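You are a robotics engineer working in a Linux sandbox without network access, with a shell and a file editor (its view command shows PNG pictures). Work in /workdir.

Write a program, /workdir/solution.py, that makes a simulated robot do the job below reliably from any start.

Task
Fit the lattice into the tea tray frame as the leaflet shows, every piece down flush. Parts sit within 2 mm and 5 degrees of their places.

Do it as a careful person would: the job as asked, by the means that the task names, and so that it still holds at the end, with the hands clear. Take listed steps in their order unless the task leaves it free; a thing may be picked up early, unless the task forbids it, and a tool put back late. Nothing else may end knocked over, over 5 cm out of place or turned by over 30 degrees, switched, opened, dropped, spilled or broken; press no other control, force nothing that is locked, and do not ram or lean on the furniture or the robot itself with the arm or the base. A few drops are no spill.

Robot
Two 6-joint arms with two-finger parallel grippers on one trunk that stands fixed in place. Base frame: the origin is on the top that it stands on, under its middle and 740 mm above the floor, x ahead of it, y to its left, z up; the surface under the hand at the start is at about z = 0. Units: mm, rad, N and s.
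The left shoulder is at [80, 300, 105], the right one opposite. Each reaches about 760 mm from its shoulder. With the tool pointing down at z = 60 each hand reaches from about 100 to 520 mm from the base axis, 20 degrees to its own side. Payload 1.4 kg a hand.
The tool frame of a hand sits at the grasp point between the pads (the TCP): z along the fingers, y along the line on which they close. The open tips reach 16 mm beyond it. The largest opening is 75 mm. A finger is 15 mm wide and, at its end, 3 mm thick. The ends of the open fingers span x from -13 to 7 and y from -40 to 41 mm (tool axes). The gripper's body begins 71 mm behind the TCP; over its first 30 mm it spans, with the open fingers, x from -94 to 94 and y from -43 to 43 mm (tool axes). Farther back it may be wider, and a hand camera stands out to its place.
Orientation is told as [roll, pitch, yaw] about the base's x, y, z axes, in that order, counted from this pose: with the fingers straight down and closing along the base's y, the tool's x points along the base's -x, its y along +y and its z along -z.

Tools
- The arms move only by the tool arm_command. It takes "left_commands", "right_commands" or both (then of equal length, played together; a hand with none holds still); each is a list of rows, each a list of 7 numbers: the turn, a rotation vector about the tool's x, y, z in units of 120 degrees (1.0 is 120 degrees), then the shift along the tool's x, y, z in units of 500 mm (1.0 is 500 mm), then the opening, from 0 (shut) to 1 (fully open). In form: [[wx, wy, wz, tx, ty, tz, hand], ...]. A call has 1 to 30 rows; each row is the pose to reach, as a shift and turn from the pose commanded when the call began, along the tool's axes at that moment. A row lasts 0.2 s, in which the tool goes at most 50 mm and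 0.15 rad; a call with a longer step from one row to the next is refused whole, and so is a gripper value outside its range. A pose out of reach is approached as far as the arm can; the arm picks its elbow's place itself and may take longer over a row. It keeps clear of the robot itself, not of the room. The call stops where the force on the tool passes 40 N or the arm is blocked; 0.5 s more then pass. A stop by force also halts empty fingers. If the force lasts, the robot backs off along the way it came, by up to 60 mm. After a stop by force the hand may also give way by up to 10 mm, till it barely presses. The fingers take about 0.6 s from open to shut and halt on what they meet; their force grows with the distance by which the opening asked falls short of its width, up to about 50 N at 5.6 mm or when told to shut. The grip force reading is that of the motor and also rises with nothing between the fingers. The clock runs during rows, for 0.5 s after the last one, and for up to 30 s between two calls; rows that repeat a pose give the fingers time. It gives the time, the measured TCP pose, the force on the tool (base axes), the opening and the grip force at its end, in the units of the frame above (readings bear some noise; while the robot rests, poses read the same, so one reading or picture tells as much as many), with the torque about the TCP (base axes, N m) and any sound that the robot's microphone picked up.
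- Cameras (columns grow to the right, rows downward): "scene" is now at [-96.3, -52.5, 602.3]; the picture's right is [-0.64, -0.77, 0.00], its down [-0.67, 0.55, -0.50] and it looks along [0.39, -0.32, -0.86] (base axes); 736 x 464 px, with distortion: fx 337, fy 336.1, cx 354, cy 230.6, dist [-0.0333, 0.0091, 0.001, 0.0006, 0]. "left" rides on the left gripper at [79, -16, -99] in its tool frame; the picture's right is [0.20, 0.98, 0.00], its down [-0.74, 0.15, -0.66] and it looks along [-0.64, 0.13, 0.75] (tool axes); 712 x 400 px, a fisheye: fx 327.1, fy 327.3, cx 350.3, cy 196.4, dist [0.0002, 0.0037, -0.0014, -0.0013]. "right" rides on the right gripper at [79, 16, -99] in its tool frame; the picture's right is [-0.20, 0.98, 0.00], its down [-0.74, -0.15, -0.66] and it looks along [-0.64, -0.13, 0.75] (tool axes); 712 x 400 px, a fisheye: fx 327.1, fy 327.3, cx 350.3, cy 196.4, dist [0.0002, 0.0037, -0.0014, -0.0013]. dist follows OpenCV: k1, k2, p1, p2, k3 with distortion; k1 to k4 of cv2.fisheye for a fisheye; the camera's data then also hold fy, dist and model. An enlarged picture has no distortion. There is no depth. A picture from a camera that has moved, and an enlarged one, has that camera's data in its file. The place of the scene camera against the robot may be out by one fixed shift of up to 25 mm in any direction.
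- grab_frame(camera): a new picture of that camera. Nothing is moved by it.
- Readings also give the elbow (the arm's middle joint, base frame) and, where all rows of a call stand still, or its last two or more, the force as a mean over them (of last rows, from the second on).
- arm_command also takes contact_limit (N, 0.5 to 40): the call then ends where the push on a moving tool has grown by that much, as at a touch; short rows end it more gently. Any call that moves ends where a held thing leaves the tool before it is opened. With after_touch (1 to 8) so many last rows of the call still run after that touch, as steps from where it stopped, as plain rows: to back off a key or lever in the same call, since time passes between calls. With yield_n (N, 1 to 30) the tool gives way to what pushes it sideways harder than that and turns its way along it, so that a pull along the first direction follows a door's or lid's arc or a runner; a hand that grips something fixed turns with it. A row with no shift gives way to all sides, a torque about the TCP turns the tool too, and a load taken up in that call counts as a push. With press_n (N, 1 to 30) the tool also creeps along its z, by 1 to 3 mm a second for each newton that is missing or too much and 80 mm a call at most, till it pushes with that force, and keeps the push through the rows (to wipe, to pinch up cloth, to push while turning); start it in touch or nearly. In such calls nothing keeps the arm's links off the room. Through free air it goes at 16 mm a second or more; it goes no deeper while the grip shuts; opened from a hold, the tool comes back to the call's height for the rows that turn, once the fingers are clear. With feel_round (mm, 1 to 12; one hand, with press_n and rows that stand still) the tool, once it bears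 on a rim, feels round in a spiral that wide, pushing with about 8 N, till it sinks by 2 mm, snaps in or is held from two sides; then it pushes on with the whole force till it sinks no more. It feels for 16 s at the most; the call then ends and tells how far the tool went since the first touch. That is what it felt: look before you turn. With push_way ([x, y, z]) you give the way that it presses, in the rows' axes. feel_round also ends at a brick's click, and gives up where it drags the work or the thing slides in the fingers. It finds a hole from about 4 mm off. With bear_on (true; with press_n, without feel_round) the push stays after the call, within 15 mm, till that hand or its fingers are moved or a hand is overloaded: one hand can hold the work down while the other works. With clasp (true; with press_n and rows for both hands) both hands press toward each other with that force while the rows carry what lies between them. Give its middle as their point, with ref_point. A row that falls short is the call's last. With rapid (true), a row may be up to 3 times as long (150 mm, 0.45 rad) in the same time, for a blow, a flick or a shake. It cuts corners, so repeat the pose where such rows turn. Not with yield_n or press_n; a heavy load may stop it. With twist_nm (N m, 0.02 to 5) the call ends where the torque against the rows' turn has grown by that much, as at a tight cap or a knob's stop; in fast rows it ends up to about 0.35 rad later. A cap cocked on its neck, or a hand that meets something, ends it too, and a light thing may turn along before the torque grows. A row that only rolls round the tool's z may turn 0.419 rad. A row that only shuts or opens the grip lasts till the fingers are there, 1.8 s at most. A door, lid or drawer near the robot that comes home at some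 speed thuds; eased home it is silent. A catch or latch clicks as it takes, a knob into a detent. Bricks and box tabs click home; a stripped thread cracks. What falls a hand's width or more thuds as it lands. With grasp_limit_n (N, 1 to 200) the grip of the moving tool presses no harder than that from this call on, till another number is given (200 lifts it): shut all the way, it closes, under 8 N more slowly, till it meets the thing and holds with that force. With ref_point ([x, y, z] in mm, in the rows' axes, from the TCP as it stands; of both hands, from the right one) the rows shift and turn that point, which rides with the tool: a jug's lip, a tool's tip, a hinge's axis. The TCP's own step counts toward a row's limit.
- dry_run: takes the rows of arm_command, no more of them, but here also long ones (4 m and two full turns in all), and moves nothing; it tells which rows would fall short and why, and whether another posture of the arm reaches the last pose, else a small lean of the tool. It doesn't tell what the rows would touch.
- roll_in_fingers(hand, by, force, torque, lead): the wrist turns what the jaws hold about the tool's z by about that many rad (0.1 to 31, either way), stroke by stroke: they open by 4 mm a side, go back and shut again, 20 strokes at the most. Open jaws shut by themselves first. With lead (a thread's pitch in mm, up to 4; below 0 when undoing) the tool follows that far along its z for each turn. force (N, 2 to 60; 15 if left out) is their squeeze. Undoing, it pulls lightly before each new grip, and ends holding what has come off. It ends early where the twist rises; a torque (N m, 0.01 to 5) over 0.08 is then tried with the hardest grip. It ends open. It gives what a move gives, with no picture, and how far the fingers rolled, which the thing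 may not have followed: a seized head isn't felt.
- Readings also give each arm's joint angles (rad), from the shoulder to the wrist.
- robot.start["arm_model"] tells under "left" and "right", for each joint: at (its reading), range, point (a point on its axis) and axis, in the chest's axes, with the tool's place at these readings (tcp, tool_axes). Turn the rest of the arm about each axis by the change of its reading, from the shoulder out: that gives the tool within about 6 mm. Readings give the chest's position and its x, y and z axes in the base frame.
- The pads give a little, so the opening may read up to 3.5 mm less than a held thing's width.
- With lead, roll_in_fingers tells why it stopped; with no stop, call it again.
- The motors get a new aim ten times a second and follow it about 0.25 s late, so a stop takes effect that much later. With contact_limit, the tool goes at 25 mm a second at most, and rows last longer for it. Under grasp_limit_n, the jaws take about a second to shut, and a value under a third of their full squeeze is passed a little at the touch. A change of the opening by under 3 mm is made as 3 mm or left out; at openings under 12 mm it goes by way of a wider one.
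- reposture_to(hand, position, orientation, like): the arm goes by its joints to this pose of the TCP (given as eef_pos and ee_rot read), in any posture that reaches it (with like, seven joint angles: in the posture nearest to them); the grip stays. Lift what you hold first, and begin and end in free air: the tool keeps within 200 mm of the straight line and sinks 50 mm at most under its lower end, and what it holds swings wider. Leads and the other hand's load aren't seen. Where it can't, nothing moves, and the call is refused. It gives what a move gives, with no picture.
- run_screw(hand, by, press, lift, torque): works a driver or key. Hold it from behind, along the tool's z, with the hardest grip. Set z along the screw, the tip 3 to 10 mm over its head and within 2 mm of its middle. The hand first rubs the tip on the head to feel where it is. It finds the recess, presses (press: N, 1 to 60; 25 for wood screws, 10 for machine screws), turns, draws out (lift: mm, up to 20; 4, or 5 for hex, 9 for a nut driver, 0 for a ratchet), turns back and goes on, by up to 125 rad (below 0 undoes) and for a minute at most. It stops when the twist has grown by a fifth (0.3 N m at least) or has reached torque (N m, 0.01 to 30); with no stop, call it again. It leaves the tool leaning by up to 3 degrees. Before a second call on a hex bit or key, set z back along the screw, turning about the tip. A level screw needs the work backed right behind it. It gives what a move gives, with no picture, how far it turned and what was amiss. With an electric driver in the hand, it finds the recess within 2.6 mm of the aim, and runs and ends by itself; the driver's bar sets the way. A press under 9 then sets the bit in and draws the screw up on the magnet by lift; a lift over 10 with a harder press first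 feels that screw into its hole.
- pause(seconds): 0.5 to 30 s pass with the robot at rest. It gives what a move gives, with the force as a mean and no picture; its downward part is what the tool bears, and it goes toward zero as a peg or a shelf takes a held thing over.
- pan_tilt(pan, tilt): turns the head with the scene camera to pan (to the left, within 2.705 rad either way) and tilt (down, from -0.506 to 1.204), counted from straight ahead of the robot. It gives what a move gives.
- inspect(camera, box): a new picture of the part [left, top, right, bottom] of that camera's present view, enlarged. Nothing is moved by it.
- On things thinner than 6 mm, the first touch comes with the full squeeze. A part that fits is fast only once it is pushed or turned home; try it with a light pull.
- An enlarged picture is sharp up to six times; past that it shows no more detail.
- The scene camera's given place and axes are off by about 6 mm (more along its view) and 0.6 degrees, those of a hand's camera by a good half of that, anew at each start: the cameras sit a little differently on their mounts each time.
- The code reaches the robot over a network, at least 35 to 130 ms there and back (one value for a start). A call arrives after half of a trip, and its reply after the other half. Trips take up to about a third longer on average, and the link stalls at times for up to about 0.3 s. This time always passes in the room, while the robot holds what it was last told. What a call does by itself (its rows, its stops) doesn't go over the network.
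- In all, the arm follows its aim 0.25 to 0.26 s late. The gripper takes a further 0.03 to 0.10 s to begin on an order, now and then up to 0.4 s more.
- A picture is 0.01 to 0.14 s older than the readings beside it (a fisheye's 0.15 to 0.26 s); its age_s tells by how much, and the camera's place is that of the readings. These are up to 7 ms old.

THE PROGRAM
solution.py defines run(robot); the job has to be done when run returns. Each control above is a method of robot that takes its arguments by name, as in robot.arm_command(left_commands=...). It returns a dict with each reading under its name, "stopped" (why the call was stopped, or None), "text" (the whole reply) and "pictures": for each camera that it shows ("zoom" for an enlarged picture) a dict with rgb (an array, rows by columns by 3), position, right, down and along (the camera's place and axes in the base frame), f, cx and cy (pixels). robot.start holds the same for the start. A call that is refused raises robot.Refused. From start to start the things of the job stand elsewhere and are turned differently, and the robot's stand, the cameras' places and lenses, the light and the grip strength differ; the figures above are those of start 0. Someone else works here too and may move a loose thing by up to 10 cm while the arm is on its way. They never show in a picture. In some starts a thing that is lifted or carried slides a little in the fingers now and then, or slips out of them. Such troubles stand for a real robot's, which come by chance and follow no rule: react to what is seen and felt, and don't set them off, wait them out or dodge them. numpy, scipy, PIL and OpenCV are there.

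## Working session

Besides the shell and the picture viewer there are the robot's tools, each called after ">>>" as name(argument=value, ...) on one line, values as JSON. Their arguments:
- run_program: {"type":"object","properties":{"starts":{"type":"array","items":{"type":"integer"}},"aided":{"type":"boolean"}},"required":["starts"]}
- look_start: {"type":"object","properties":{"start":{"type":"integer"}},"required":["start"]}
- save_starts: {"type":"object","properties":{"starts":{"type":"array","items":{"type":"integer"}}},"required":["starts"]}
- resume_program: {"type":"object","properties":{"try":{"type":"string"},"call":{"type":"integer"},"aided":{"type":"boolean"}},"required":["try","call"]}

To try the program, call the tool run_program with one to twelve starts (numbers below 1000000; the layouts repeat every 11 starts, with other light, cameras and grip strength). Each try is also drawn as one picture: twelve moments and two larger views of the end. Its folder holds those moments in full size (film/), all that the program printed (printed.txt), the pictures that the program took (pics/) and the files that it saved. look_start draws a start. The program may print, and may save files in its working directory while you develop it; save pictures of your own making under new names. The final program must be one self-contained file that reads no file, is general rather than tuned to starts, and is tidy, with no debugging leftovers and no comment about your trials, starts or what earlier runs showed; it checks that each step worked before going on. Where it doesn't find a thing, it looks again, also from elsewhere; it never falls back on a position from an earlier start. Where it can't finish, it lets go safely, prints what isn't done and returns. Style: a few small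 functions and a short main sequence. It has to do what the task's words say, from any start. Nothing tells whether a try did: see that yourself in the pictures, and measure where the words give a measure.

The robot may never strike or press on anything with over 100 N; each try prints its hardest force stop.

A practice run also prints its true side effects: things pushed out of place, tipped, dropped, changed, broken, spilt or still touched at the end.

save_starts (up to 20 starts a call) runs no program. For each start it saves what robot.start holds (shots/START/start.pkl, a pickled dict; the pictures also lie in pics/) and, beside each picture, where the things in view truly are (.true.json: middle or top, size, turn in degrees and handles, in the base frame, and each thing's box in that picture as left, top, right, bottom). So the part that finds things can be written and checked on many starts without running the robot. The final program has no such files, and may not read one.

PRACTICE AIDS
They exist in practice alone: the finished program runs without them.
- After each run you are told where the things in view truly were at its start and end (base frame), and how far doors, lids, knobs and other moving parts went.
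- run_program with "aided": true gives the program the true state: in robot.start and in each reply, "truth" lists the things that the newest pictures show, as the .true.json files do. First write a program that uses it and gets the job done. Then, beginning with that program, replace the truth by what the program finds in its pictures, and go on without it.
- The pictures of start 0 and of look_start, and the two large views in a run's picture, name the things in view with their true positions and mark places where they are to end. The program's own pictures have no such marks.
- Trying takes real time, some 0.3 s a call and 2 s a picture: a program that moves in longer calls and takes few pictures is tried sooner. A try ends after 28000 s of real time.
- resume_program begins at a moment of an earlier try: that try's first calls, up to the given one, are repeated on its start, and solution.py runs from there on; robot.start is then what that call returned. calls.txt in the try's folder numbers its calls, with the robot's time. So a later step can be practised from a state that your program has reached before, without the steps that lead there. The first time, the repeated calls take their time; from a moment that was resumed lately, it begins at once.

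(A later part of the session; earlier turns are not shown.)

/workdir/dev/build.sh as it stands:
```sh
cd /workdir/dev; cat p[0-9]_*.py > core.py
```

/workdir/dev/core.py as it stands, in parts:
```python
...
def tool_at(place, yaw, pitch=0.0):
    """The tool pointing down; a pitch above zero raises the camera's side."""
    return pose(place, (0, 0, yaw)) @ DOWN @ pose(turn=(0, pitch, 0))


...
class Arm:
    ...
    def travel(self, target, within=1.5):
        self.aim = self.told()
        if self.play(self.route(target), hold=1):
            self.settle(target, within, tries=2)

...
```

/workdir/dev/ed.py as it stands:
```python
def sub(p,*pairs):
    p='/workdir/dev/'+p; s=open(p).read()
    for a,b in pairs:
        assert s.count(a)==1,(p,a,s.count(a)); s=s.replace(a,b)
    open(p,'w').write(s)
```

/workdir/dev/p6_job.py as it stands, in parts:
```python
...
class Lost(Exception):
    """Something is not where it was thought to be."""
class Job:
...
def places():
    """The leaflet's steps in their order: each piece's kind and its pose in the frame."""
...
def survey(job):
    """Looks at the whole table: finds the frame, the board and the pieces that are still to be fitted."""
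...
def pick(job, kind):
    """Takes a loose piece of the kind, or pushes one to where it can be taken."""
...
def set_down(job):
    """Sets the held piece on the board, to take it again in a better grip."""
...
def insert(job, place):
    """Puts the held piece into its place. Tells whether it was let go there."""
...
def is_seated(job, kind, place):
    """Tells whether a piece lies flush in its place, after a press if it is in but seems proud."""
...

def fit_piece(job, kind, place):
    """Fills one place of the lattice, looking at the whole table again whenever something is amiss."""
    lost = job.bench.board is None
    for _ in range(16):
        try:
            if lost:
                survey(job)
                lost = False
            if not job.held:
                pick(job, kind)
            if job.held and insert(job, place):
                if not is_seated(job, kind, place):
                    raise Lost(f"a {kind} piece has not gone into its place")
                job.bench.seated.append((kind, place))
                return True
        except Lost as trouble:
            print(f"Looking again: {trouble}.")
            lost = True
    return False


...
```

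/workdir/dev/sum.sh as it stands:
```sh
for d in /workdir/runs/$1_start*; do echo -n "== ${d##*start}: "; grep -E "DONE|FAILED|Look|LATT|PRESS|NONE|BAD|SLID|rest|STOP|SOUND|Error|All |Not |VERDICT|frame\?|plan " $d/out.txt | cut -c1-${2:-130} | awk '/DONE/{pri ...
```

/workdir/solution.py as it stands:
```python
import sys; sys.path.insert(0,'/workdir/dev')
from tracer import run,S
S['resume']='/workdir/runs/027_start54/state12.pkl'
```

>>> resume_program(try="027_start54", call=451, aided=true)

```text
start 54: the program ran to its end; ended at 924 s after 256 calls; force stops 0; side effects: none; picture: runs/029_start54/film.png
truly, at the start (base frame, mm): tea tray frame middle [320.0, -300.0, 21.0], turned -90.0 degrees; maple lattice strip middle [280.0, 40.0, 18.0], turned 0.0 degrees; maple lattice strip middle [280.0, -5.0, 18.0], turned 0.0 degrees; maple lattice strip middle [280.0, -50.0, 18.0], turned 0.0 degrees; padauk lattice strip middle [280.0, -550.0, 18.0], turned 0.0 degrees; padauk lattice strip middle [280.0, -595.0, 18.0], turned 0.0 degrees; padauk lattice strip middle [280.0, -640.0, 18.0], turned 0.0 degrees; walnut diagonal middle [168.0, -108.0, 18.0], turned -81.0 degrees; walnut diagonal middle [152.0, -300.0, 5.0], turned -96.0 degrees; walnut diagonal middle [233.0, -477.0, 18.0], turned 92.0 degrees; walnut diagonal middle [80.0, -468.0, 9.0], turned -166.0 degrees; walnut diagonal middle [295.0, -95.0, 18.0], turned 0.0 degrees; walnut diagonal middle [295.0, -140.0, 18.0], turned 0.0 degrees; walnut diagonal middle [285.0, -716.0, 5.0], turned -5.0 degrees; walnut diagonal middle [295.0, -460.0, 18.0], turned 0.0 degrees; mdf backing board middle [430.0, 250.0, 9.0], turned -90.0 degrees
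truly, at the end (base frame, mm): tea tray frame middle [320.0, -300.0, 21.0], turned -90.0 degrees; maple lattice strip middle [269.0, -300.0, 23.0], turned -90.0 degrees; maple lattice strip middle [320.0, -300.0, 23.0], turned -90.0 degrees; maple lattice strip middle [371.0, -300.0, 23.0], turned -90.0 degrees; padauk lattice strip middle [320.0, -351.0, 23.0], turned 0.0 degrees; padauk lattice strip middle [320.0, -300.0, 23.0], turned 0.0 degrees; padauk lattice strip middle [320.0, -249.0, 23.0], turned 0.0 degrees; walnut diagonal middle [244.0, -275.0, 23.0], turned -135.0 degrees; walnut diagonal middle [294.0, -224.0, 23.0], turned -135.0 degrees; walnut diagonal middle [396.0, -274.0, 23.0], turned 135.0 degrees; walnut diagonal middle [243.0, -325.0, 23.0], turned 135.0 degrees; walnut diagonal middle [345.0, -376.0, 23.0], turned 45.0 degrees; walnut diagonal middle [346.0, -223.0, 23.0], turned -45.0 degrees; walnut diagonal middle [294.0, -376.0, 23.0], turned 135.0 degrees; walnut diagonal middle [396.0, -325.0, 23.0], turned 45.0 degrees; mdf backing board middle [430.0, 250.0, 9.0], turned -90.0 degrees
```

```bash
cd /workdir && ls -d runs/028*; cut -c1-170 runs/028*/out.txt | head -60
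```

```text
ls: cannot access 'runs/028*': No such file or directory
cut: 'runs/028*/out.txt': No such file or directory
```

```bash
cd /workdir && cut -c1-150 runs/029*/out.txt | grep -v "^[0-9]* \(held\|sunk\|seat\)" | head -40
```

```text
648 plan shove (159,-258,21 y89 p-12 r28) open 6 cost 145 dry 5
657 see 0 w (153,-300,4 y86 p-0 r90) -> (152,-301,4 y84 p0 r90) 0.93 1 TRUE(152,-300,5 y-96 t90)
657 plan shove (159,-259,21 y87 p-13 r27) open 6 cost 148 dry 3
670 plan sides (144,-388,19 y-96 p-15 r-0) open 26 cost 33 dry 10
684 see 1 w (144,-383,4 y84 p0 r90) -> (137,-379,4 y75 p-0 r90) 0.95 1 TRUE(136,-381,5 y-106 t90)
684 plan sides (134,-396,19 y-88 p-15 r-0) open 38 cost 54 dry 64
700 got w 16.70 [-12.5 -18.9 -11.6]
701 rest (352,-491,29 y-5 p-15 r0) piece (335,-489,14 y-5 p-0 r-90)
714 plan sides (335,-489,26 y-5 p0 r0) open 36 cost 22 dry 0
716 see 2 w (335,-489,13 y-5 p0 r-90) -> (327,-489,13 y-5 p0 r90) 0.93 1 TRUE(328,-489,14 y-5 t90)
716 plan sides (327,-489,27 y-5 p0 r0) open 36 cost 22 dry 0
725 got w 16.90 [-0.0 -13.6 -0.1]
726 rest (335,-489,27 y-35 p0 r0) piece (335,-489,14 y-35 p0 r-90)
745 see 3 w (335,-490,12 y-35 p1 r-90) -> (335,-490,13 y-35 p-0 r90) 0.95 1 TRUE(336,-490,14 y-35 t90)
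754 got w 57.00 [-0.7 -17.5 39.8]
756 rest (328,-499,31 y55 p45 r0) piece (335,-489,18 y145 p0 r6)
778 see 4 w (336,-490,19 y145 p-0 r6) -> (335,-493,18 y145 p0 r0) 0.86 1 TRUE(334,-493,18 y145 t0)
786 got w 7.90 [0.4 -14.3 -0.4]
801 lined [-0.4 0.3]
815 DONE walnut 13 call 180 real 480
815 plan ends (285,-711,18 y-92 p15 r-0) open 74 cost 31 dry 2
823 see 8 w (285,-715,4 y-2 p-0 r90) -> (285,-715,4 y-5 p-0 r90) 0.94 1 TRUE(285,-716,5 y-5 t90)
823 plan ends (285,-711,18 y-95 p15 r-0) open 74 cost 32 dry 0
832 got w 57.00 [-0.0 -13.9 80.3]
834 rest (337,-486,27 y-125 p15 r0) piece (335,-489,14 y-35 p0 r90)
850 see 9 w (335,-490,14 y-35 p0 r90) -> (336,-491,13 y-34 p-0 r90) 0.95 1 TRUE(335,-490,14 y-35 t90)
858 got w 56.80 [-0.6 -17.1 39.7]
859 rest (328,-499,31 y55 p45 r0) piece (335,-489,18 y145 p0 r6)
882 see 10 w (335,-488,19 y145 p-0 r5) -> (333,-490,18 y146 p0 r0) 0.88 1 TRUE(333,-490,18 y146 t0)
889 got w 7.90 [-0.8 -14.6 0.2]
908 lined [-0.5 -0.6] [-0.0 -0.2]
921 DONE walnut 14 call 254 real 555
All pieces are fitted and flush.
924 VERDICT ok
```

```bash
cd /workdir/dev && python - <<'E'
from ed import sub
s=open('p6_job.py').read()
i=s.index('def fit_piece')
s=s[:i]+'''def confirm(job, kind, place):
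    """Counts a place as filled if a piece lies flush in it."""
    bench = job.bench
    if not is_seated(job, kind, place):
        return False
    bench.seated.append((kind, place))
    bench.loose = [piece for piece in bench.loose if np.linalg.norm((piece.T - bench.frame @ place)[:3, 3]) > 12]
    return True


def fit_piece(job, kind, place):
    """Fills one place of the lattice, looking at the whole table again whenever something is amiss."""
    lost = job.bench.board is None
    for _ in range(16):
        try:
            if lost:
                survey(job)
                lost = False
                if not job.held and confirm(job, kind, place):
                    return True
            if not job.held:
                pick(job, kind)
            if job.held and insert(job, place):
                if confirm(job, kind, place):
                    return True
                raise Lost(f"a {kind} piece has not gone into its place")
        except Lost as trouble:
            print(f"Looking again: {trouble}.")
            lost = True
    return False


def review(job):
    """Looks once more at every fitted piece and returns the kinds of those that are not flush."""
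    for again in range(3):
        try:
            if again:
                survey(job)
            return [kind for kind, place in job.bench.seated if not is_seated(job, kind, place)]
        except Lost as trouble:
            print(f"Looking again: {trouble}.")
    return [kind for kind, _ in job.bench.seated]


def withdraw(job):
    """Sets down what is still held and takes the hand up and away from the frame."""
    arm = job.arm
    try:
        if job.held:
            set_down(job)
    except Lost as trouble:
        print(f"A piece could not be set down: {trouble}.")
    arm.travel(tool_at((*arm.base + (180, -230), 140), -0.9), 10)


def run(robot):
    job, steps = Job(robot), places()
    while steps and fit_piece(job, *steps[0]):
        steps.pop(0)
    undone = [kind for kind, _ in steps] or review(job)
    withdraw(job)
    print(f"Not fitted or not flush: {', '.join(undone)}." if undone else "All pieces are fitted and flush.")
'''
open('p6_job.py','w').write(s)
E
sh build.sh; echo "import sys; sys.path.insert(0,'/workdir/dev')
from tracer import run" > ../solution.py
```

```text
(no output)
```

>>> run_program(starts=[44,45,46,47,48,49,50,51,52,53,65], aided=true)

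```text
start 44: the program ran to its end; ended at 850 s after 610 calls; force stops 0; side effects: none; picture: runs/030_start44/film.png
truly, at the start (base frame, mm): tea tray frame middle [320.0, -300.0, 21.0], turned -90.0 degrees; maple lattice strip middle [353.0, 44.0, 18.0], turned -180.0 degrees; maple lattice strip middle [280.0, -5.0, 18.0], turned 0.0 degrees; maple lattice strip middle [280.0, -50.0, 18.0], turned 0.0 degrees; padauk lattice strip middle [280.0, -550.0, 18.0], turned 0.0 degrees; padauk lattice strip middle [280.0, -595.0, 18.0], turned 0.0 degrees; padauk lattice strip middle [382.0, -628.0, 18.0], turned 176.0 degrees; walnut diagonal middle [84.0, -121.0, 9.0], turned -121.0 degrees; walnut diagonal middle [142.0, -377.0, 9.0], turned 45.0 degrees; walnut diagonal middle [144.0, -503.0, 14.0], turned -172.0 degrees; walnut diagonal middle [205.0, -460.0, 18.0], turned 0.0 degrees; walnut diagonal middle [295.0, -95.0, 18.0], turned 0.0 degrees; walnut diagonal middle [295.0, -140.0, 18.0], turned 0.0 degrees; walnut diagonal middle [295.0, -505.0, 18.0], turned 0.0 degrees; walnut diagonal middle [333.0, -672.0, 18.0], turned -151.0 degrees; mdf backing board middle [430.0, 250.0, 9.0], turned -90.0 degrees
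truly, at the end (base frame, mm):

start 45: the program ran to its end; ended at 973 s after 674 calls; force stops 0; side effects: none; picture: runs/030_start45/film.png
truly, at the start (base frame, mm): tea tray frame middle [320.0, -300.0, 21.0], turned -90.0 degrees; maple lattice strip middle [280.0, 40.0, 18.0], turned 0.0 degrees; maple lattice strip middle [280.0, -5.0, 18.0], turned 0.0 degrees; maple lattice strip middle [280.0, -50.0, 18.0], turned 0.0 degrees; padauk lattice strip middle [280.0, -550.0, 18.0], turned 0.0 degrees; padauk lattice strip middle [365.0, -590.0, 18.0], turned -9.0 degrees; padauk lattice strip middle [280.0, -640.0, 18.0], turned 0.0 degrees; walnut diagonal middle [145.0, -93.0, 14.0], turned -30.0 degrees; walnut diagonal middle [151.0, -178.0, 15.0], turned -161.0 degrees; walnut diagonal middle [259.0, -503.0, 18.0], turned 23.0 degrees; walnut diagonal middle [166.0, -503.0, 18.0], turned 8.0 degrees; walnut diagonal middle [295.0, -95.0, 18.0], turned 0.0 degrees; walnut diagonal middle [295.0, -140.0, 18.0], turned 0.0 degrees; walnut diagonal middle [353.0, -714.0, 10.0], turned -122.0 degrees; walnut diagonal middle [295.0, -460.0, 18.0], turned 0.0 degrees; mdf backing board middle [430.0, 250.0, 9.0], turned -90.0 degrees
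truly, at the end (base frame, mm): tea tray frame middle [320.0, -300.0, 21.0], turned -90.0 degrees; maple lattice strip middle [269.0, -300.0, 23.0], turned 90.0 degrees; maple lattice strip middle [320.0, -300.0, 23.0], turned 90.0 degrees; maple lattice strip middle [371.0, -300.0, 23.0], turned 90.0 degrees; padauk lattice strip middle [320.0, -300.0, 23.0], turned 0.0 degrees; padauk lattice strip middle [320.0, -351.0, 23.0], turned 0.0 degrees; padauk lattice strip middle [320.0, -249.0, 23.0], turned 0.0 degrees; walnut diagonal middle [244.0, -275.0, 23.0], turned -135.0 degrees; walnut diagonal middle [244.0, -326.0, 23.0], turned 135.0 degrees; walnut diagonal middle [346.0, -223.0, 23.0], turned -45.0 degrees; walnut diagonal middle [295.0, -224.0, 23.0], turned 45.0 degrees; walnut diagonal middle [397.0, -325.0, 23.0], turned 45.0 degrees; walnut diagonal middle [346.0, -377.0, 23.0], turned 45.0 degrees; walnut diagonal middle [295.0, -377.0, 23.0], turned -45.0 degrees; walnut diagonal middle [397.0, -274.0, 23.0], turned -44.0 degrees; mdf backing board middle [430.0, 250.0, 9.0], turned -90.0 degrees

start 46: the program ran to its end; ended at 997 s after 670 calls; force stops 0; side effects: none; picture: runs/030_start46/film.png
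truly, at the start (base frame, mm): tea tray frame middle [320.0, -300.0, 21.0], turned -90.0 degrees; maple lattice strip middle [361.0, 42.0, 18.0], turned -176.0 degrees; maple lattice strip middle [280.0, -5.0, 18.0], turned 0.0 degrees; maple lattice strip middle [323.0, -48.0, 18.0], turned -4.0 degrees; padauk lattice strip middle [344.0, -570.0, 18.0], turned 1.0 degrees; padauk lattice strip middle [280.0, -595.0, 18.0], turned 0.0 degrees; padauk lattice strip middle [304.0, -692.0, 18.0], turned -162.0 degrees; walnut diagonal middle [155.0, -110.0, 16.0], turned 3.0 degrees; walnut diagonal middle [148.0, -209.0, 10.0], turned -50.0 degrees; walnut diagonal middle [182.0, -469.0, 18.0], turned -53.0 degrees; walnut diagonal middle [70.0, -472.0, 9.0], turned -135.0 degrees; walnut diagonal middle [295.0, -95.0, 18.0], turned 0.0 degrees; walnut diagonal middle [295.0, -140.0, 18.0], turned 0.0 degrees; walnut diagonal middle [295.0, -505.0, 18.0], turned 0.0 degrees; walnut diagonal middle [295.0, -460.0, 18.0], turned 0.0 degrees; mdf backing board middle [430.0, 250.0, 9.0], turned -90.0 degrees
truly, at the end (base frame, mm): tea tray frame middle [320.0, -300.0, 21.0], turned -90.0 degrees; maple lattice strip middle [269.0, -300.0, 23.0], turned 90.0 degrees; maple lattice strip middle [320.0, -300.0, 23.0], turned -90.0 degrees; maple lattice strip middle [371.0, -300.0, 23.0], turned -90.0 degrees; padauk lattice strip middle [320.0, -249.0, 23.0], turned 0.0 degrees; padauk lattice strip middle [320.0, -300.0, 23.0], turned 0.0 degrees; padauk lattice strip middle [320.0, -351.0, 23.0], turned 180.0 degrees; walnut diagonal middle [244.0, -275.0, 23.0], turned 45.0 degrees; walnut diagonal middle [295.0, -377.0, 23.0], turned 135.0 degrees; walnut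 diagonal middle [243.0, -325.0, 23.0], turned -45.0 degrees; walnut diagonal middle [295.0, -223.0, 23.0], turned 45.0 degrees; walnut diagonal middle [397.0, -326.0, 23.0], turned 45.0 degrees; walnut diagonal middle [346.0, -224.0, 23.0], turned -45.0 degrees; walnut diagonal middle [346.0, -377.0, 23.0], turned 45.0 degrees; walnut diagonal middle [397.0, -275.0, 23.0], turned -45.0 degrees; mdf backing board middle [430.0, 250.0, 9.0], turned -90.0 degrees

start 47: the program ran to its end; ended at 964 s after 665 calls; force stops 0; side effects: none; picture: runs/030_start47/film.png
truly, at the start (base frame, mm): tea tray frame middle [320.0, -300.0, 21.0], turned -90.0 degrees; maple lattice strip middle [360.0, 40.0, 18.0], turned -178.0 degrees; maple lattice strip middle [280.0, -5.0, 18.0], turned 0.0 degrees; maple lattice strip middle [280.0, -50.0, 18.0], turned 0.0 degrees; padauk lattice strip middle [280.0, -550.0, 18.0], turned 0.0 degrees; padauk lattice strip middle [280.0, -595.0, 18.0], turned 0.0 degrees; padauk lattice strip middle [280.0, -640.0, 18.0], turned 0.0 degrees; walnut diagonal middle [91.0, -83.0, 9.0], turned 132.0 degrees; walnut diagonal middle [205.0, -505.0, 18.0], turned 0.0 degrees; walnut diagonal middle [169.0, -469.0, 18.0], turned 179.0 degrees; walnut diagonal middle [295.0, -95.0, 18.0], turned 0.0 degrees; walnut diagonal middle [295.0, -140.0, 18.0], turned 0.0 degrees; walnut diagonal middle [287.0, -684.0, 18.0], turned 12.0 degrees; walnut diagonal middle [295.0, -460.0, 18.0], turned 0.0 degrees; mdf backing board middle [430.0, 250.0, 9.0], turned -90.0 degrees; lattice tray job board middle [320.0, -300.0, 5.0], turned -90.0 degrees
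truly, at the end (base frame, mm): tea tray frame middle [320.0, -300.0, 21.0], turned -90.0 degrees; maple lattice strip middle [371.0, -300.0, 23.0], turned 90.0 degrees; maple lattice strip middle [269.0, -300.0, 23.0], turned 90.0 degrees; maple lattice strip middle [320.0, -300.0, 23.0], turned -90.0 degrees; padauk lattice strip middle [320.0, -300.0, 23.0], turned 0.0 degrees; padauk lattice strip middle [320.0, -351.0, 23.0], turned 0.0 degrees; padauk lattice strip middle [320.0, -249.0, 23.0], turned 0.0 degrees; walnut diagonal middle [294.0, -223.0, 23.0], turned -135.0 degrees; walnut diagonal middle [243.0, -325.0, 23.0], turned 135.0 degrees; walnut diagonal middle [396.0, -325.0, 23.0], turned -135.0 degrees; walnut diagonal middle [243.0, -275.0, 23.0], turned -135.0 degrees; walnut diagonal middle [346.0, -223.0, 23.0], turned -45.0 degrees; walnut diagonal middle [346.0, -376.0, 23.0], turned 45.0 degrees; walnut diagonal middle [295.0, -376.0, 23.0], turned 135.0 degrees; walnut diagonal middle [396.0, -274.0, 23.0], turned -45.0 degrees; mdf backing board middle [430.0, 250.0, 9.0], turned -90.0 degrees

start 48: the program ran to its end; ended at 921 s after 636 calls; force stops 0; side effects: none; picture: runs/030_start48/film.png
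truly, at the start (base frame, mm): tea tray frame middle [320.0, -300.0, 21.0], turned -90.0 degrees; maple lattice strip middle [280.0, 40.0, 18.0], turned 0.0 degrees; maple lattice strip middle [280.0, -5.0, 18.0], turned 0.0 degrees; maple lattice strip middle [280.0, -50.0, 18.0], turned 0.0 degrees; padauk lattice strip middle [333.0, -582.0, 18.0], turned 179.0 degrees; padauk lattice strip middle [320.0, -683.0, 18.0], turned 176.0 degrees; padauk lattice strip middle [280.0, -640.0, 18.0], turned 0.0 degrees; walnut diagonal middle [95.0, -126.0, 9.0], turned -26.0 degrees; walnut diagonal middle [203.0, -457.0, 18.0], turned -82.0 degrees; walnut diagonal middle [205.0, -505.0, 18.0], turned 0.0 degrees; walnut diagonal middle [109.0, -467.0, 9.0], turned 48.0 degrees; walnut diagonal middle [295.0, -95.0, 18.0], turned 0.0 degrees; walnut diagonal middle [295.0, -140.0, 18.0], turned 0.0 degrees; walnut diagonal middle [309.0, -531.0, 18.0], turned 115.0 degrees; walnut diagonal middle [295.0, -460.0, 18.0], turned 0.0 degrees; mdf backing board middle [430.0, 250.0, 9.0], turned -90.0 degrees
truly, at the end (base frame, mm): tea tray frame middle [366.0, -305.0, 20.0], turned -90.0 degrees; maple lattice strip middle [367.0, -305.0, 23.0], turned 90.0 degrees; maple lattice strip middle [315.0, -305.0, 23.0], turned 90.0 degrees; maple lattice strip middle [418.0, -305.0, 23.0], turned 90.0 degrees; padauk lattice strip middle [366.0, -305.0, 23.0], turned 180.0 degrees; padauk lattice strip middle [366.0, -356.0, 23.0], turned -180.0 degrees; padauk lattice strip middle [366.0, -254.0, 23.0], turned 0.0 degrees; walnut diagonal middle [341.0, -229.0, 23.0], turned 45.0 degrees; walnut diagonal middle [290.0, -330.0, 23.0], turned -45.0 degrees; walnut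 diagonal middle [392.0, -229.0, 23.0], turned -45.0 degrees; walnut diagonal middle [341.0, -382.0, 23.0], turned -45.0 degrees; walnut diagonal middle [392.0, -382.0, 23.0], turned 45.0 degrees; walnut diagonal middle [443.0, -331.0, 23.0], turned 45.0 degrees; walnut diagonal middle [290.0, -280.0, 23.0], turned -135.0 degrees; walnut diagonal middle [443.0, -280.0, 23.0], turned -45.0 degrees; mdf backing board middle [430.0, 250.0, 9.0], turned -90.0 degrees

start 49: the program ran to its end; ended at 1025 s after 769 calls; force stops 0; side effects: none; picture: runs/030_start49/film.png
truly, at the start (base frame, mm): tea tray frame middle [320.0, -300.0, 21.0], turned -90.0 degrees; maple lattice strip middle [280.0, 40.0, 18.0], turned 0.0 degrees; maple lattice strip middle [280.0, -5.0, 18.0], turned 0.0 degrees; maple lattice strip middle [280.0, -50.0, 18.0], turned 0.0 degrees; padauk lattice strip middle [280.0, -550.0, 18.0], turned 0.0 degrees; padauk lattice strip middle [357.0, -685.0, 18.0], turned 172.0 degrees; padauk lattice strip middle [374.0, -592.0, 18.0], turned 11.0 degrees; walnut diagonal middle [156.0, -115.0, 9.0], turned 86.0 degrees; walnut diagonal middle [106.0, -186.0, 9.0], turned -99.0 degrees; walnut diagonal middle [205.0, -505.0, 18.0], turned 0.0 degrees; walnut diagonal middle [100.0, -509.0, 9.0], turned -60.0 degrees; walnut diagonal middle [295.0, -95.0, 18.0], turned 0.0 degrees; walnut diagonal middle [295.0, -140.0, 18.0], turned 0.0 degrees; walnut diagonal middle [295.0, -505.0, 18.0], turned 0.0 degrees; walnut diagonal middle [291.0, -432.0, 18.0], turned -2.0 degrees; mdf backing board middle [430.0, 250.0, 9.0], turned -90.0 degrees
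truly, at the end (base frame, mm): tea tray frame middle [320.0, -300.0, 21.0], turned -90.0 degrees; maple lattice strip middle [320.0, -300.0, 23.0], turned -90.0 degrees; maple lattice strip middle [269.0, -300.0, 23.0], turned -90.0 degrees; maple lattice strip middle [371.0, -300.0, 23.0], turned -90.0 degrees; padauk lattice strip middle [320.0, -300.0, 23.0], turned 0.0 degrees; padauk lattice strip middle [320.0, -351.0, 23.0], turned -180.0 degrees; padauk lattice strip middle [320.0, -249.0, 23.0], turned 0.0 degrees; walnut diagonal middle [294.0, -376.0, 23.0], turned -45.0 degrees; walnut diagonal middle [244.0, -325.0, 23.0], turned 135.0 degrees; walnut diagonal middle [397.0, -274.0, 23.0], turned -45.0 degrees; walnut diagonal middle [294.0, -223.0, 23.0], turned 45.0 degrees; walnut diagonal middle [345.0, -377.0, 23.0], turned 45.0 degrees; walnut diagonal middle [397.0, -325.0, 23.0], turned 45.0 degrees; walnut diagonal middle [345.0, -224.0, 23.0], turned -45.0 degrees; walnut diagonal middle [243.0, -274.0, 23.0], turned 45.0 degrees; mdf backing board middle [430.0, 250.0, 9.0], turned -90.0 degrees

start 50: the program ran to its end; ended at 943 s after 667 calls; force stops 0; side effects: none; picture: runs/030_start50/film.png
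truly, at the start (base frame, mm): tea tray frame middle [320.0, -300.0, 21.0], turned -90.0 degrees; maple lattice strip middle [280.0, 40.0, 18.0], turned 0.0 degrees; maple lattice strip middle [280.0, -5.0, 18.0], turned 0.0 degrees; maple lattice strip middle [280.0, -50.0, 18.0], turned 0.0 degrees; padauk lattice strip middle [280.0, -550.0, 18.0], turned 0.0 degrees; padauk lattice strip middle [374.0, -598.0, 18.0], turned 4.0 degrees; padauk lattice strip middle [280.0, -640.0, 18.0], turned 0.0 degrees; walnut diagonal middle [142.0, -110.0, 14.0], turned 16.0 degrees; walnut diagonal middle [94.0, -159.0, 9.0], turned 16.0 degrees; walnut diagonal middle [67.0, -463.0, 9.0], turned 166.0 degrees; walnut diagonal middle [220.0, -482.0, 18.0], turned -130.0 degrees; walnut diagonal middle [295.0, -95.0, 18.0], turned 0.0 degrees; walnut diagonal middle [295.0, -140.0, 18.0], turned 0.0 degrees; walnut diagonal middle [295.0, -460.0, 18.0], turned 0.0 degrees; mdf backing board middle [430.0, 250.0, 9.0], turned -90.0 degrees; buffing cloth middle [128.0, -859.0, 20.0], its own corners [[16.0, -883.0, 1.0], [123.0, -880.0, 1.0], [251.0, -781.0, 1.0], [109.0, -914.0, 22.0]], 20% lying open
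truly, at the end (base frame, mm): tea tray frame middle [320.0, -300.0, 21.0], turned -90.0 degrees; maple lattice strip middle [371.0, -300.0, 23.0], turned 90.0 degrees; maple lattice strip middle [320.0, -300.0, 23.0], turned 90.0 degrees; maple lattice strip middle [269.0, -300.0, 23.0], turned 90.0 degrees; padauk lattice strip middle [320.0, -351.0, 23.0], turned 0.0 degrees; padauk lattice strip middle [320.0, -300.0, 23.0], turned 0.0 degrees; padauk lattice strip middle [320.0, -249.0, 23.0], turned 0.0 degrees; walnut diagonal middle [243.0, -326.0, 23.0], turned -45.0 degrees; walnut diagonal middle [244.0, -275.0, 23.0], turned 45.0 degrees; walnut diagonal middle [295.0, -223.0, 23.0], turned 45.0 degrees; walnut diagonal middle [397.0, -275.0, 23.0], turned 134.0 degrees; walnut diagonal middle [346.0, -376.0, 23.0], turned 46.0 degrees; walnut diagonal middle [397.0, -325.0, 23.0], turned 45.0 degrees; walnut diagonal middle [295.0, -376.0, 23.0], turned -45.0 degrees; walnut diagonal middle [345.0, -224.0, 23.0], turned -46.0 degrees; mdf backing board middle [430.0, 250.0, 9.0], turned -90.0 degrees

start 51: the program ran to its end; ended at 1350 s after 951 calls; force stops 0; side effects: none; picture: runs/030_start51/film.png
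truly, at the start (base frame, mm): tea tray frame middle [320.0, -300.0, 21.0], turned -90.0 degrees; maple lattice strip middle [280.0, 40.0, 18.0], turned 0.0 degrees; maple lattice strip middle [280.0, -5.0, 18.0], turned 0.0 degrees; maple lattice strip middle [280.0, -50.0, 18.0], turned 0.0 degrees; padauk lattice strip middle [323.0, -532.0, 18.0], turned -177.0 degrees; padauk lattice strip middle [280.0, -595.0, 18.0], turned 0.0 degrees; padauk lattice strip middle [280.0, -640.0, 18.0], turned 0.0 degrees; walnut diagonal middle [205.0, -95.0, 18.0], turned 0.0 degrees; walnut diagonal middle [142.0, -149.0, 13.0], turned -141.0 degrees; walnut diagonal middle [76.0, -477.0, 9.0], turned 84.0 degrees; walnut diagonal middle [205.0, -460.0, 18.0], turned 0.0 degrees; walnut diagonal middle [295.0, -95.0, 18.0], turned 0.0 degrees; walnut diagonal middle [295.0, -140.0, 18.0], turned 0.0 degrees; walnut diagonal middle [295.0, -505.0, 18.0], turned 0.0 degrees; walnut diagonal middle [347.0, -713.0, 5.0], turned -8.0 degrees; mdf backing board middle [430.0, 250.0, 9.0], turned -90.0 degrees
truly, at the end (base frame, mm): tea tray frame middle [320.0, -300.0, 21.0], turned -90.0 degrees; maple lattice strip middle [371.0, -300.0, 23.0], turned 90.0 degrees; maple lattice strip middle [269.0, -300.0, 23.0], turned 90.0 degrees; maple lattice strip middle [320.0, -300.0, 23.0], turned 90.0 degrees; padauk lattice strip middle [320.0, -351.0, 23.0], turned 180.0 degrees; padauk lattice strip middle [320.0, -300.0, 23.0], turned 0.0 degrees; padauk lattice strip middle [320.0, -249.0, 23.0], turned 0.0 degrees; walnut diagonal middle [397.0, -325.0, 23.0], turned 45.0 degrees; walnut diagonal middle [243.0, -325.0, 23.0], turned -45.0 degrees; walnut diagonal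 middle [295.0, -224.0, 23.0], turned -135.0 degrees; walnut diagonal middle [396.0, -274.0, 23.0], turned -45.0 degrees; walnut diagonal middle [243.0, -274.0, 23.0], turned 45.0 degrees; walnut diagonal middle [345.0, -377.0, 23.0], turned 45.0 degrees; walnut diagonal middle [346.0, -224.0, 23.0], turned -45.0 degrees; walnut diagonal middle [294.0, -376.0, 23.0], turned 135.0 degrees; mdf backing board middle [430.0, 250.0, 9.0], turned -90.0 degrees

start 52: the program ran to its end; ended at 926 s after 649 calls; force stops 0; side effects: none; picture: runs/030_start52/film.png
truly, at the start (base frame, mm): tea tray frame middle [320.0, -300.0, 21.0], turned -90.0 degrees; maple lattice strip middle [280.0, 40.0, 18.0], turned 0.0 degrees; maple lattice strip middle [280.0, -5.0, 18.0], turned 0.0 degrees; maple lattice strip middle [390.0, -40.0, 18.0], turned -177.0 degrees; padauk lattice strip middle [283.0, -567.0, 18.0], turned 178.0 degrees; padauk lattice strip middle [280.0, -595.0, 18.0], turned 0.0 degrees; padauk lattice strip middle [280.0, -640.0, 18.0], turned 0.0 degrees; walnut diagonal middle [112.0, -108.0, 9.0], turned -9.0 degrees; walnut diagonal middle [130.0, -176.0, 9.0], turned 51.0 degrees; walnut diagonal middle [110.0, -485.0, 9.0], turned 72.0 degrees; walnut diagonal middle [218.0, -473.0, 18.0], turned 170.0 degrees; walnut diagonal middle [295.0, -95.0, 18.0], turned 0.0 degrees; walnut diagonal middle [295.0, -140.0, 18.0], turned 0.0 degrees; walnut diagonal middle [295.0, -505.0, 18.0], turned 0.0 degrees; walnut diagonal middle [295.0, -460.0, 18.0], turned 0.0 degrees; mdf backing board middle [430.0, 250.0, 9.0], turned -90.0 degrees
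truly, at the end (base frame, mm): tea tray frame middle [320.0, -300.0, 21.0], turned -90.0 degrees; maple lattice strip middle [320.0, -300.0, 23.0], turned 90.0 degrees; maple lattice strip middle [269.0, -300.0, 23.0], turned 90.0 degrees; maple lattice strip middle [371.0, -300.0, 23.0], turned 90.0 degrees; padauk lattice strip middle [320.0, -351.0, 23.0], turned -180.0 degrees; padauk lattice strip middle [320.0, -300.0, 23.0], turned 0.0 degrees; padauk lattice strip middle [320.0, -249.0, 23.0], turned 0.0 degrees; walnut diagonal middle [295.0, -376.0, 23.0], turned -45.0 degrees; walnut diagonal middle [244.0, -325.0, 23.0], turned -45.0 degrees; walnut diagonal middle [294.0, -224.0, 23.0], turned -135.0 degrees; walnut diagonal middle [397.0, -325.0, 23.0], turned -135.0 degrees; walnut diagonal middle [243.0, -274.0, 23.0], turned 45.0 degrees; walnut diagonal middle [346.0, -377.0, 23.0], turned 45.0 degrees; walnut diagonal middle [345.0, -223.0, 23.0], turned -45.0 degrees; walnut diagonal middle [397.0, -274.0, 23.0], turned -45.0 degrees; mdf backing board middle [430.0, 250.0, 9.0], turned -90.0 degrees

start 53: the program did not end by itself; ended at 318 s after 226 calls; force stops 0; side effects: none; picture: runs/030_start53/film.png
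truly, at the start (base frame, mm): tea tray frame middle [320.0, -300.0, 21.0], turned -90.0 degrees; maple lattice strip middle [323.0, 17.0, 18.0], turned -180.0 degrees; maple lattice strip middle [280.0, -5.0, 18.0], turned 0.0 degrees; maple lattice strip middle [365.0, -49.0, 18.0], turned -177.0 degrees; padauk lattice strip middle [280.0, -550.0, 18.0], turned 0.0 degrees; padauk lattice strip middle [280.0, -595.0, 18.0], turned 0.0 degrees; padauk lattice strip middle [280.0, -640.0, 18.0], turned 0.0 degrees; walnut diagonal middle [205.0, -95.0, 18.0], turned 0.0 degrees; walnut diagonal middle [145.0, -296.0, 14.0], turned -26.0 degrees; walnut diagonal middle [80.0, -473.0, 9.0], turned -105.0 degrees; walnut diagonal middle [205.0, -460.0, 18.0], turned 0.0 degrees; walnut diagonal middle [295.0, -95.0, 18.0], turned 0.0 degrees; walnut diagonal middle [295.0, -140.0, 18.0], turned 0.0 degrees; walnut diagonal middle [277.0, -712.0, 5.0], turned -6.0 degrees; walnut diagonal middle [295.0, -460.0, 18.0], turned 0.0 degrees; mdf backing board middle [430.0, 250.0, 9.0], turned -90.0 degrees
truly, at the end (base frame, mm): tea tray frame middle [320.0, -300.0, 21.0], turned -90.0 degrees; maple lattice strip middle [266.0, -300.0, 37.0], turned 90.0 degrees; maple lattice strip middle [320.0, -300.0, 23.0], turned 90.0 degrees; maple lattice strip middle [371.0, -300.0, 23.0], turned -90.0 degrees; padauk lattice strip middle [280.0, -550.0, 18.0], turned 0.0 degrees; padauk lattice strip middle [280.0, -595.0, 18.0], turned 0.0 degrees; padauk lattice strip middle [320.0, -248.0, 38.0], turned 0.0 degrees; walnut diagonal middle [205.0, -95.0, 18.0], turned 0.0 degrees; walnut diagonal middle [145.0, -296.0, 14.0], turned -26.0 degrees; walnut diagonal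 middle [80.0, -473.0, 9.0], turned -105.0 degrees; walnut diagonal middle [205.0, -460.0, 18.0], turned 0.0 degrees; walnut diagonal middle [295.0, -95.0, 18.0], turned 0.0 degrees; walnut diagonal middle [295.0, -140.0, 18.0], turned 0.0 degrees; walnut diagonal middle [277.0, -712.0, 5.0], turned -6.0 degrees; walnut diagonal middle [295.0, -460.0, 18.0], turned 0.0 degrees; mdf backing board middle [430.0, 250.0, 9.0], turned -90.0 degrees

start 65: the program ran to its end; ended at 1465 s after 2693 calls; force stops 0; side effects: none; picture: runs/030_start65/film.png
truly, at the start (base frame, mm): tea tray frame middle [320.0, -300.0, 21.0], turned -90.0 degrees; maple lattice strip middle [280.0, 40.0, 18.0], turned 0.0 degrees; maple lattice strip middle [280.0, -5.0, 18.0], turned 0.0 degrees; maple lattice strip middle [280.0, -50.0, 18.0], turned 0.0 degrees; padauk lattice strip middle [280.0, -550.0, 18.0], turned 0.0 degrees; padauk lattice strip middle [280.0, -595.0, 18.0], turned 0.0 degrees; padauk lattice strip middle [280.0, -640.0, 18.0], turned 0.0 degrees; walnut diagonal middle [168.0, -108.0, 18.0], turned -81.0 degrees; walnut diagonal middle [152.0, -300.0, 5.0], turned -96.0 degrees; walnut diagonal middle [233.0, -477.0, 18.0], turned 92.0 degrees; walnut diagonal middle [80.0, -468.0, 9.0], turned -166.0 degrees; walnut diagonal middle [295.0, -95.0, 18.0], turned 0.0 degrees; walnut diagonal middle [295.0, -140.0, 18.0], turned 0.0 degrees; walnut diagonal middle [285.0, -716.0, 5.0], turned -5.0 degrees; walnut diagonal middle [295.0, -460.0, 18.0], turned 0.0 degrees; mdf backing board middle [430.0, 250.0, 9.0], turned -90.0 degrees
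truly, at the end (base frame, mm): tea tray frame middle [320.0, -300.0, 21.0], turned -90.0 degrees; maple lattice strip middle [269.0, -300.0, 23.0], turned 90.0 degrees; maple lattice strip middle [320.0, -300.0, 23.0], turned -90.0 degrees; maple lattice strip middle [371.0, -300.0, 23.0], turned -90.0 degrees; padauk lattice strip middle [320.0, -300.0, 23.0], turned 0.0 degrees; padauk lattice strip middle [320.0, -351.0, 23.0], turned 0.0 degrees; padauk lattice strip middle [320.0, -249.0, 23.0], turned 0.0 degrees; walnut diagonal middle [243.0, -274.0, 23.0], turned -135.0 degrees; walnut diagonal middle [134.0, -379.0, 5.0], turned -112.0 degrees; walnut diagonal middle [397.0, -325.0, 23.0], turned -135.0 degrees; walnut diagonal middle [243.0, -325.0, 23.0], turned 135.0 degrees; walnut diagonal middle [346.0, -376.0, 23.0], turned 45.0 degrees; walnut diagonal middle [346.0, -223.0, 23.0], turned -45.0 degrees; walnut diagonal middle [294.0, -224.0, 23.0], turned -135.0 degrees; walnut diagonal middle [396.0, -274.0, 23.0], turned -45.0 degrees; mdf backing board middle [430.0, 250.0, 9.0], turned -90.0 degrees
```

```bash
cd /workdir && sed -i 's/|rest|/|/; s/|frame\\?|plan /|frame\\?|shove/' dev/sum.sh; sh dev/sum.sh 030 120 16
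```

```text
== 44: m1 m2 m3 p4 p5 p6 w7 w8 w9 w10 w11 w12 w13 w14 
   All pieces are fitted and flush. 
== 45: m1 m2 m3 p4 p5 p6 w7 w8 w9 w10 w11 w12 w13 w14 
   858 PRESS 
   All pieces are fitted and flush. 
   973 VERDICT ok 
== 46: m1 m2 m3 p4 p5 p6 w7 w8 w9 w10 w11 w12 w13 w14 
   All pieces are fitted and flush. 
   997 VERDICT ok 
== 47: 
   92 held 3 0.76/127 [25.6 0.1 -12.1 0.1 0.1 0.3] true- [-1.3 -0.3 -6.3] t 7 SLID m1 m2 m3 p4 p5 
   362 held 23 0.82/87 [25.6 0.2 -11.8 0.0 0.1 0.1] true- [-1.0 0.1 -3.5] t 3 SLID p6 w7 w8 
   536 ON LATTICE [0.8 1.0 16.7 0.3 -0.2 -0.1] w9 w10 w11 w12 w13 w14 
   836 PRESS 
   All pieces are fitted and flush. 
   964 VERDICT ok 
== 48: 
   64 frame? 0 0.50 343 [0.0 0.0 0.0 0.0 0.0 -0.0] 
   Looking again: the frame is not where it was. m1 m2 m3 p4 p5 p6 w7 w8 w9 w10 w11 w12 w13 w14 
   All pieces are fitted and flush. 
   921 VERDICT ok 
== 49: 
   126 frame? 5 0.88 329 [-0.1 0.7 -0.7 -0.0 0.2 0.1] m1 m2 m3 p4 p5 p6 w7 w8 w9 w10 w11 w12 w13 w14 
   All pieces are fitted and flush. 
   1024 VERDICT ok 
== 50: m1 m2 m3 p4 p5 p6 w7 w8 w9 w10 w11 w12 w13 w14 
   All pieces are fitted and flush. 
   942 VERDICT ok 
== 51: m1 m2 m3 p4 p5 p6 w7 w8 w9 w10 w11 w12 w13 
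   773 plan NONE (345,-712,4 y-6 p-0 r90) dry 7 
   Looking again: no walnut piece can be grasped. 
   824 plan NONE (347,-712,4 y-6 p-0 r90) dry 0 
   Looking again: no walnut piece can be grasped. 
   888 plan NONE (347,-711,4 y-4 p-0 r90) dry 0 
   Looking again: no walnut piece can be grasped. 
   939 plan NONE (345,-712,4 y-6 p-0 r90) dry 1 
   Looking again: no walnut piece can be grasped. 
   Looking again: the fingers have missed a walnut piece. 
   Looking again: the fingers have missed a walnut piece. w14 
   All pieces are fitted and flush. 
   1350 VERDICT ok 
== 52: m1 m2 m3 p4 p5 p6 w7 w8 w9 w10 w11 w12 w13 w14 
   All pieces are fitted and flush. 
   926 VERDICT ok 
== 53: m1 m2 m3 
   262 frame? 16 0.79 593 [0.7 -0.9 -0.3 -0.0 -0.0 -0.2] 
   265 frame? 17 0.82 569 [-0.3 1.0 0.2 0.0 0.0 0.1] 
   285 frame? 18 0.78 655 [0.5 -0.9 -0.8 0.1 -0.1 -0.2] 
   288 frame? 20 0.80 569 [-0.5 0.6 1.4 0.1 0.0 0.2] 
== 65: m1 m2 m3 p4 p5 p6 w7 w8 w9 w10 w11 w12 
   646 plan shove (159,-258,21 y89 p-12 r28) open 6 cost 145 dry 35 
   658 plan shove (159,-258,21 y88 p-13 r27) open 6 cost 146 dry 5 
   706 plan NONE (135,-378,4 y68 p-0 r90) dry 145 w13 
   868 plan NONE (135,-379,4 y68 p-0 r90) dry 145 
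   Looking again: no walnut piece can be grasped. 
   956 plan NONE (134,-379,4 y68 p-0 r90) dry 146 
   Looking again: no walnut piece can be grasped. 
   1052 plan NONE (134,-379,4 y68 p-0 r90) dry 146 
   Looking again: no walnut piece can be grasped. 
   1144 plan NONE (134,-379,4 y68 p-0 r90) dry 146 
   Looking again: no walnut piece can be grasped. 
   1230 plan shove (152,-345,20 y67 p3 r30) open 6 cost 146 dry 134 
   1264 STOP None at (132,-382,51 y-92 p1 r-1) [-1.0 -0.5 0.0 2.5 1.2 1.6 0.6] rows 16 of: [0.175, -0.349]|chest position:  
   1267 STOP None at (132,-382,51 y-92 p1 r-1) [-1.0 -0.5 0.0 2.5 1.2 1.6 0.6] rows 2 of: [0.175, -0.349]|chest position: [ 
   1268 STOP None at (132,-382,51 y-92 p1 r-1) [-1.0 -0.5 0.0 2.5 1.2 1.6 0.6] rows 5 of: [0.175, -0.349]|chest position: [ 
```

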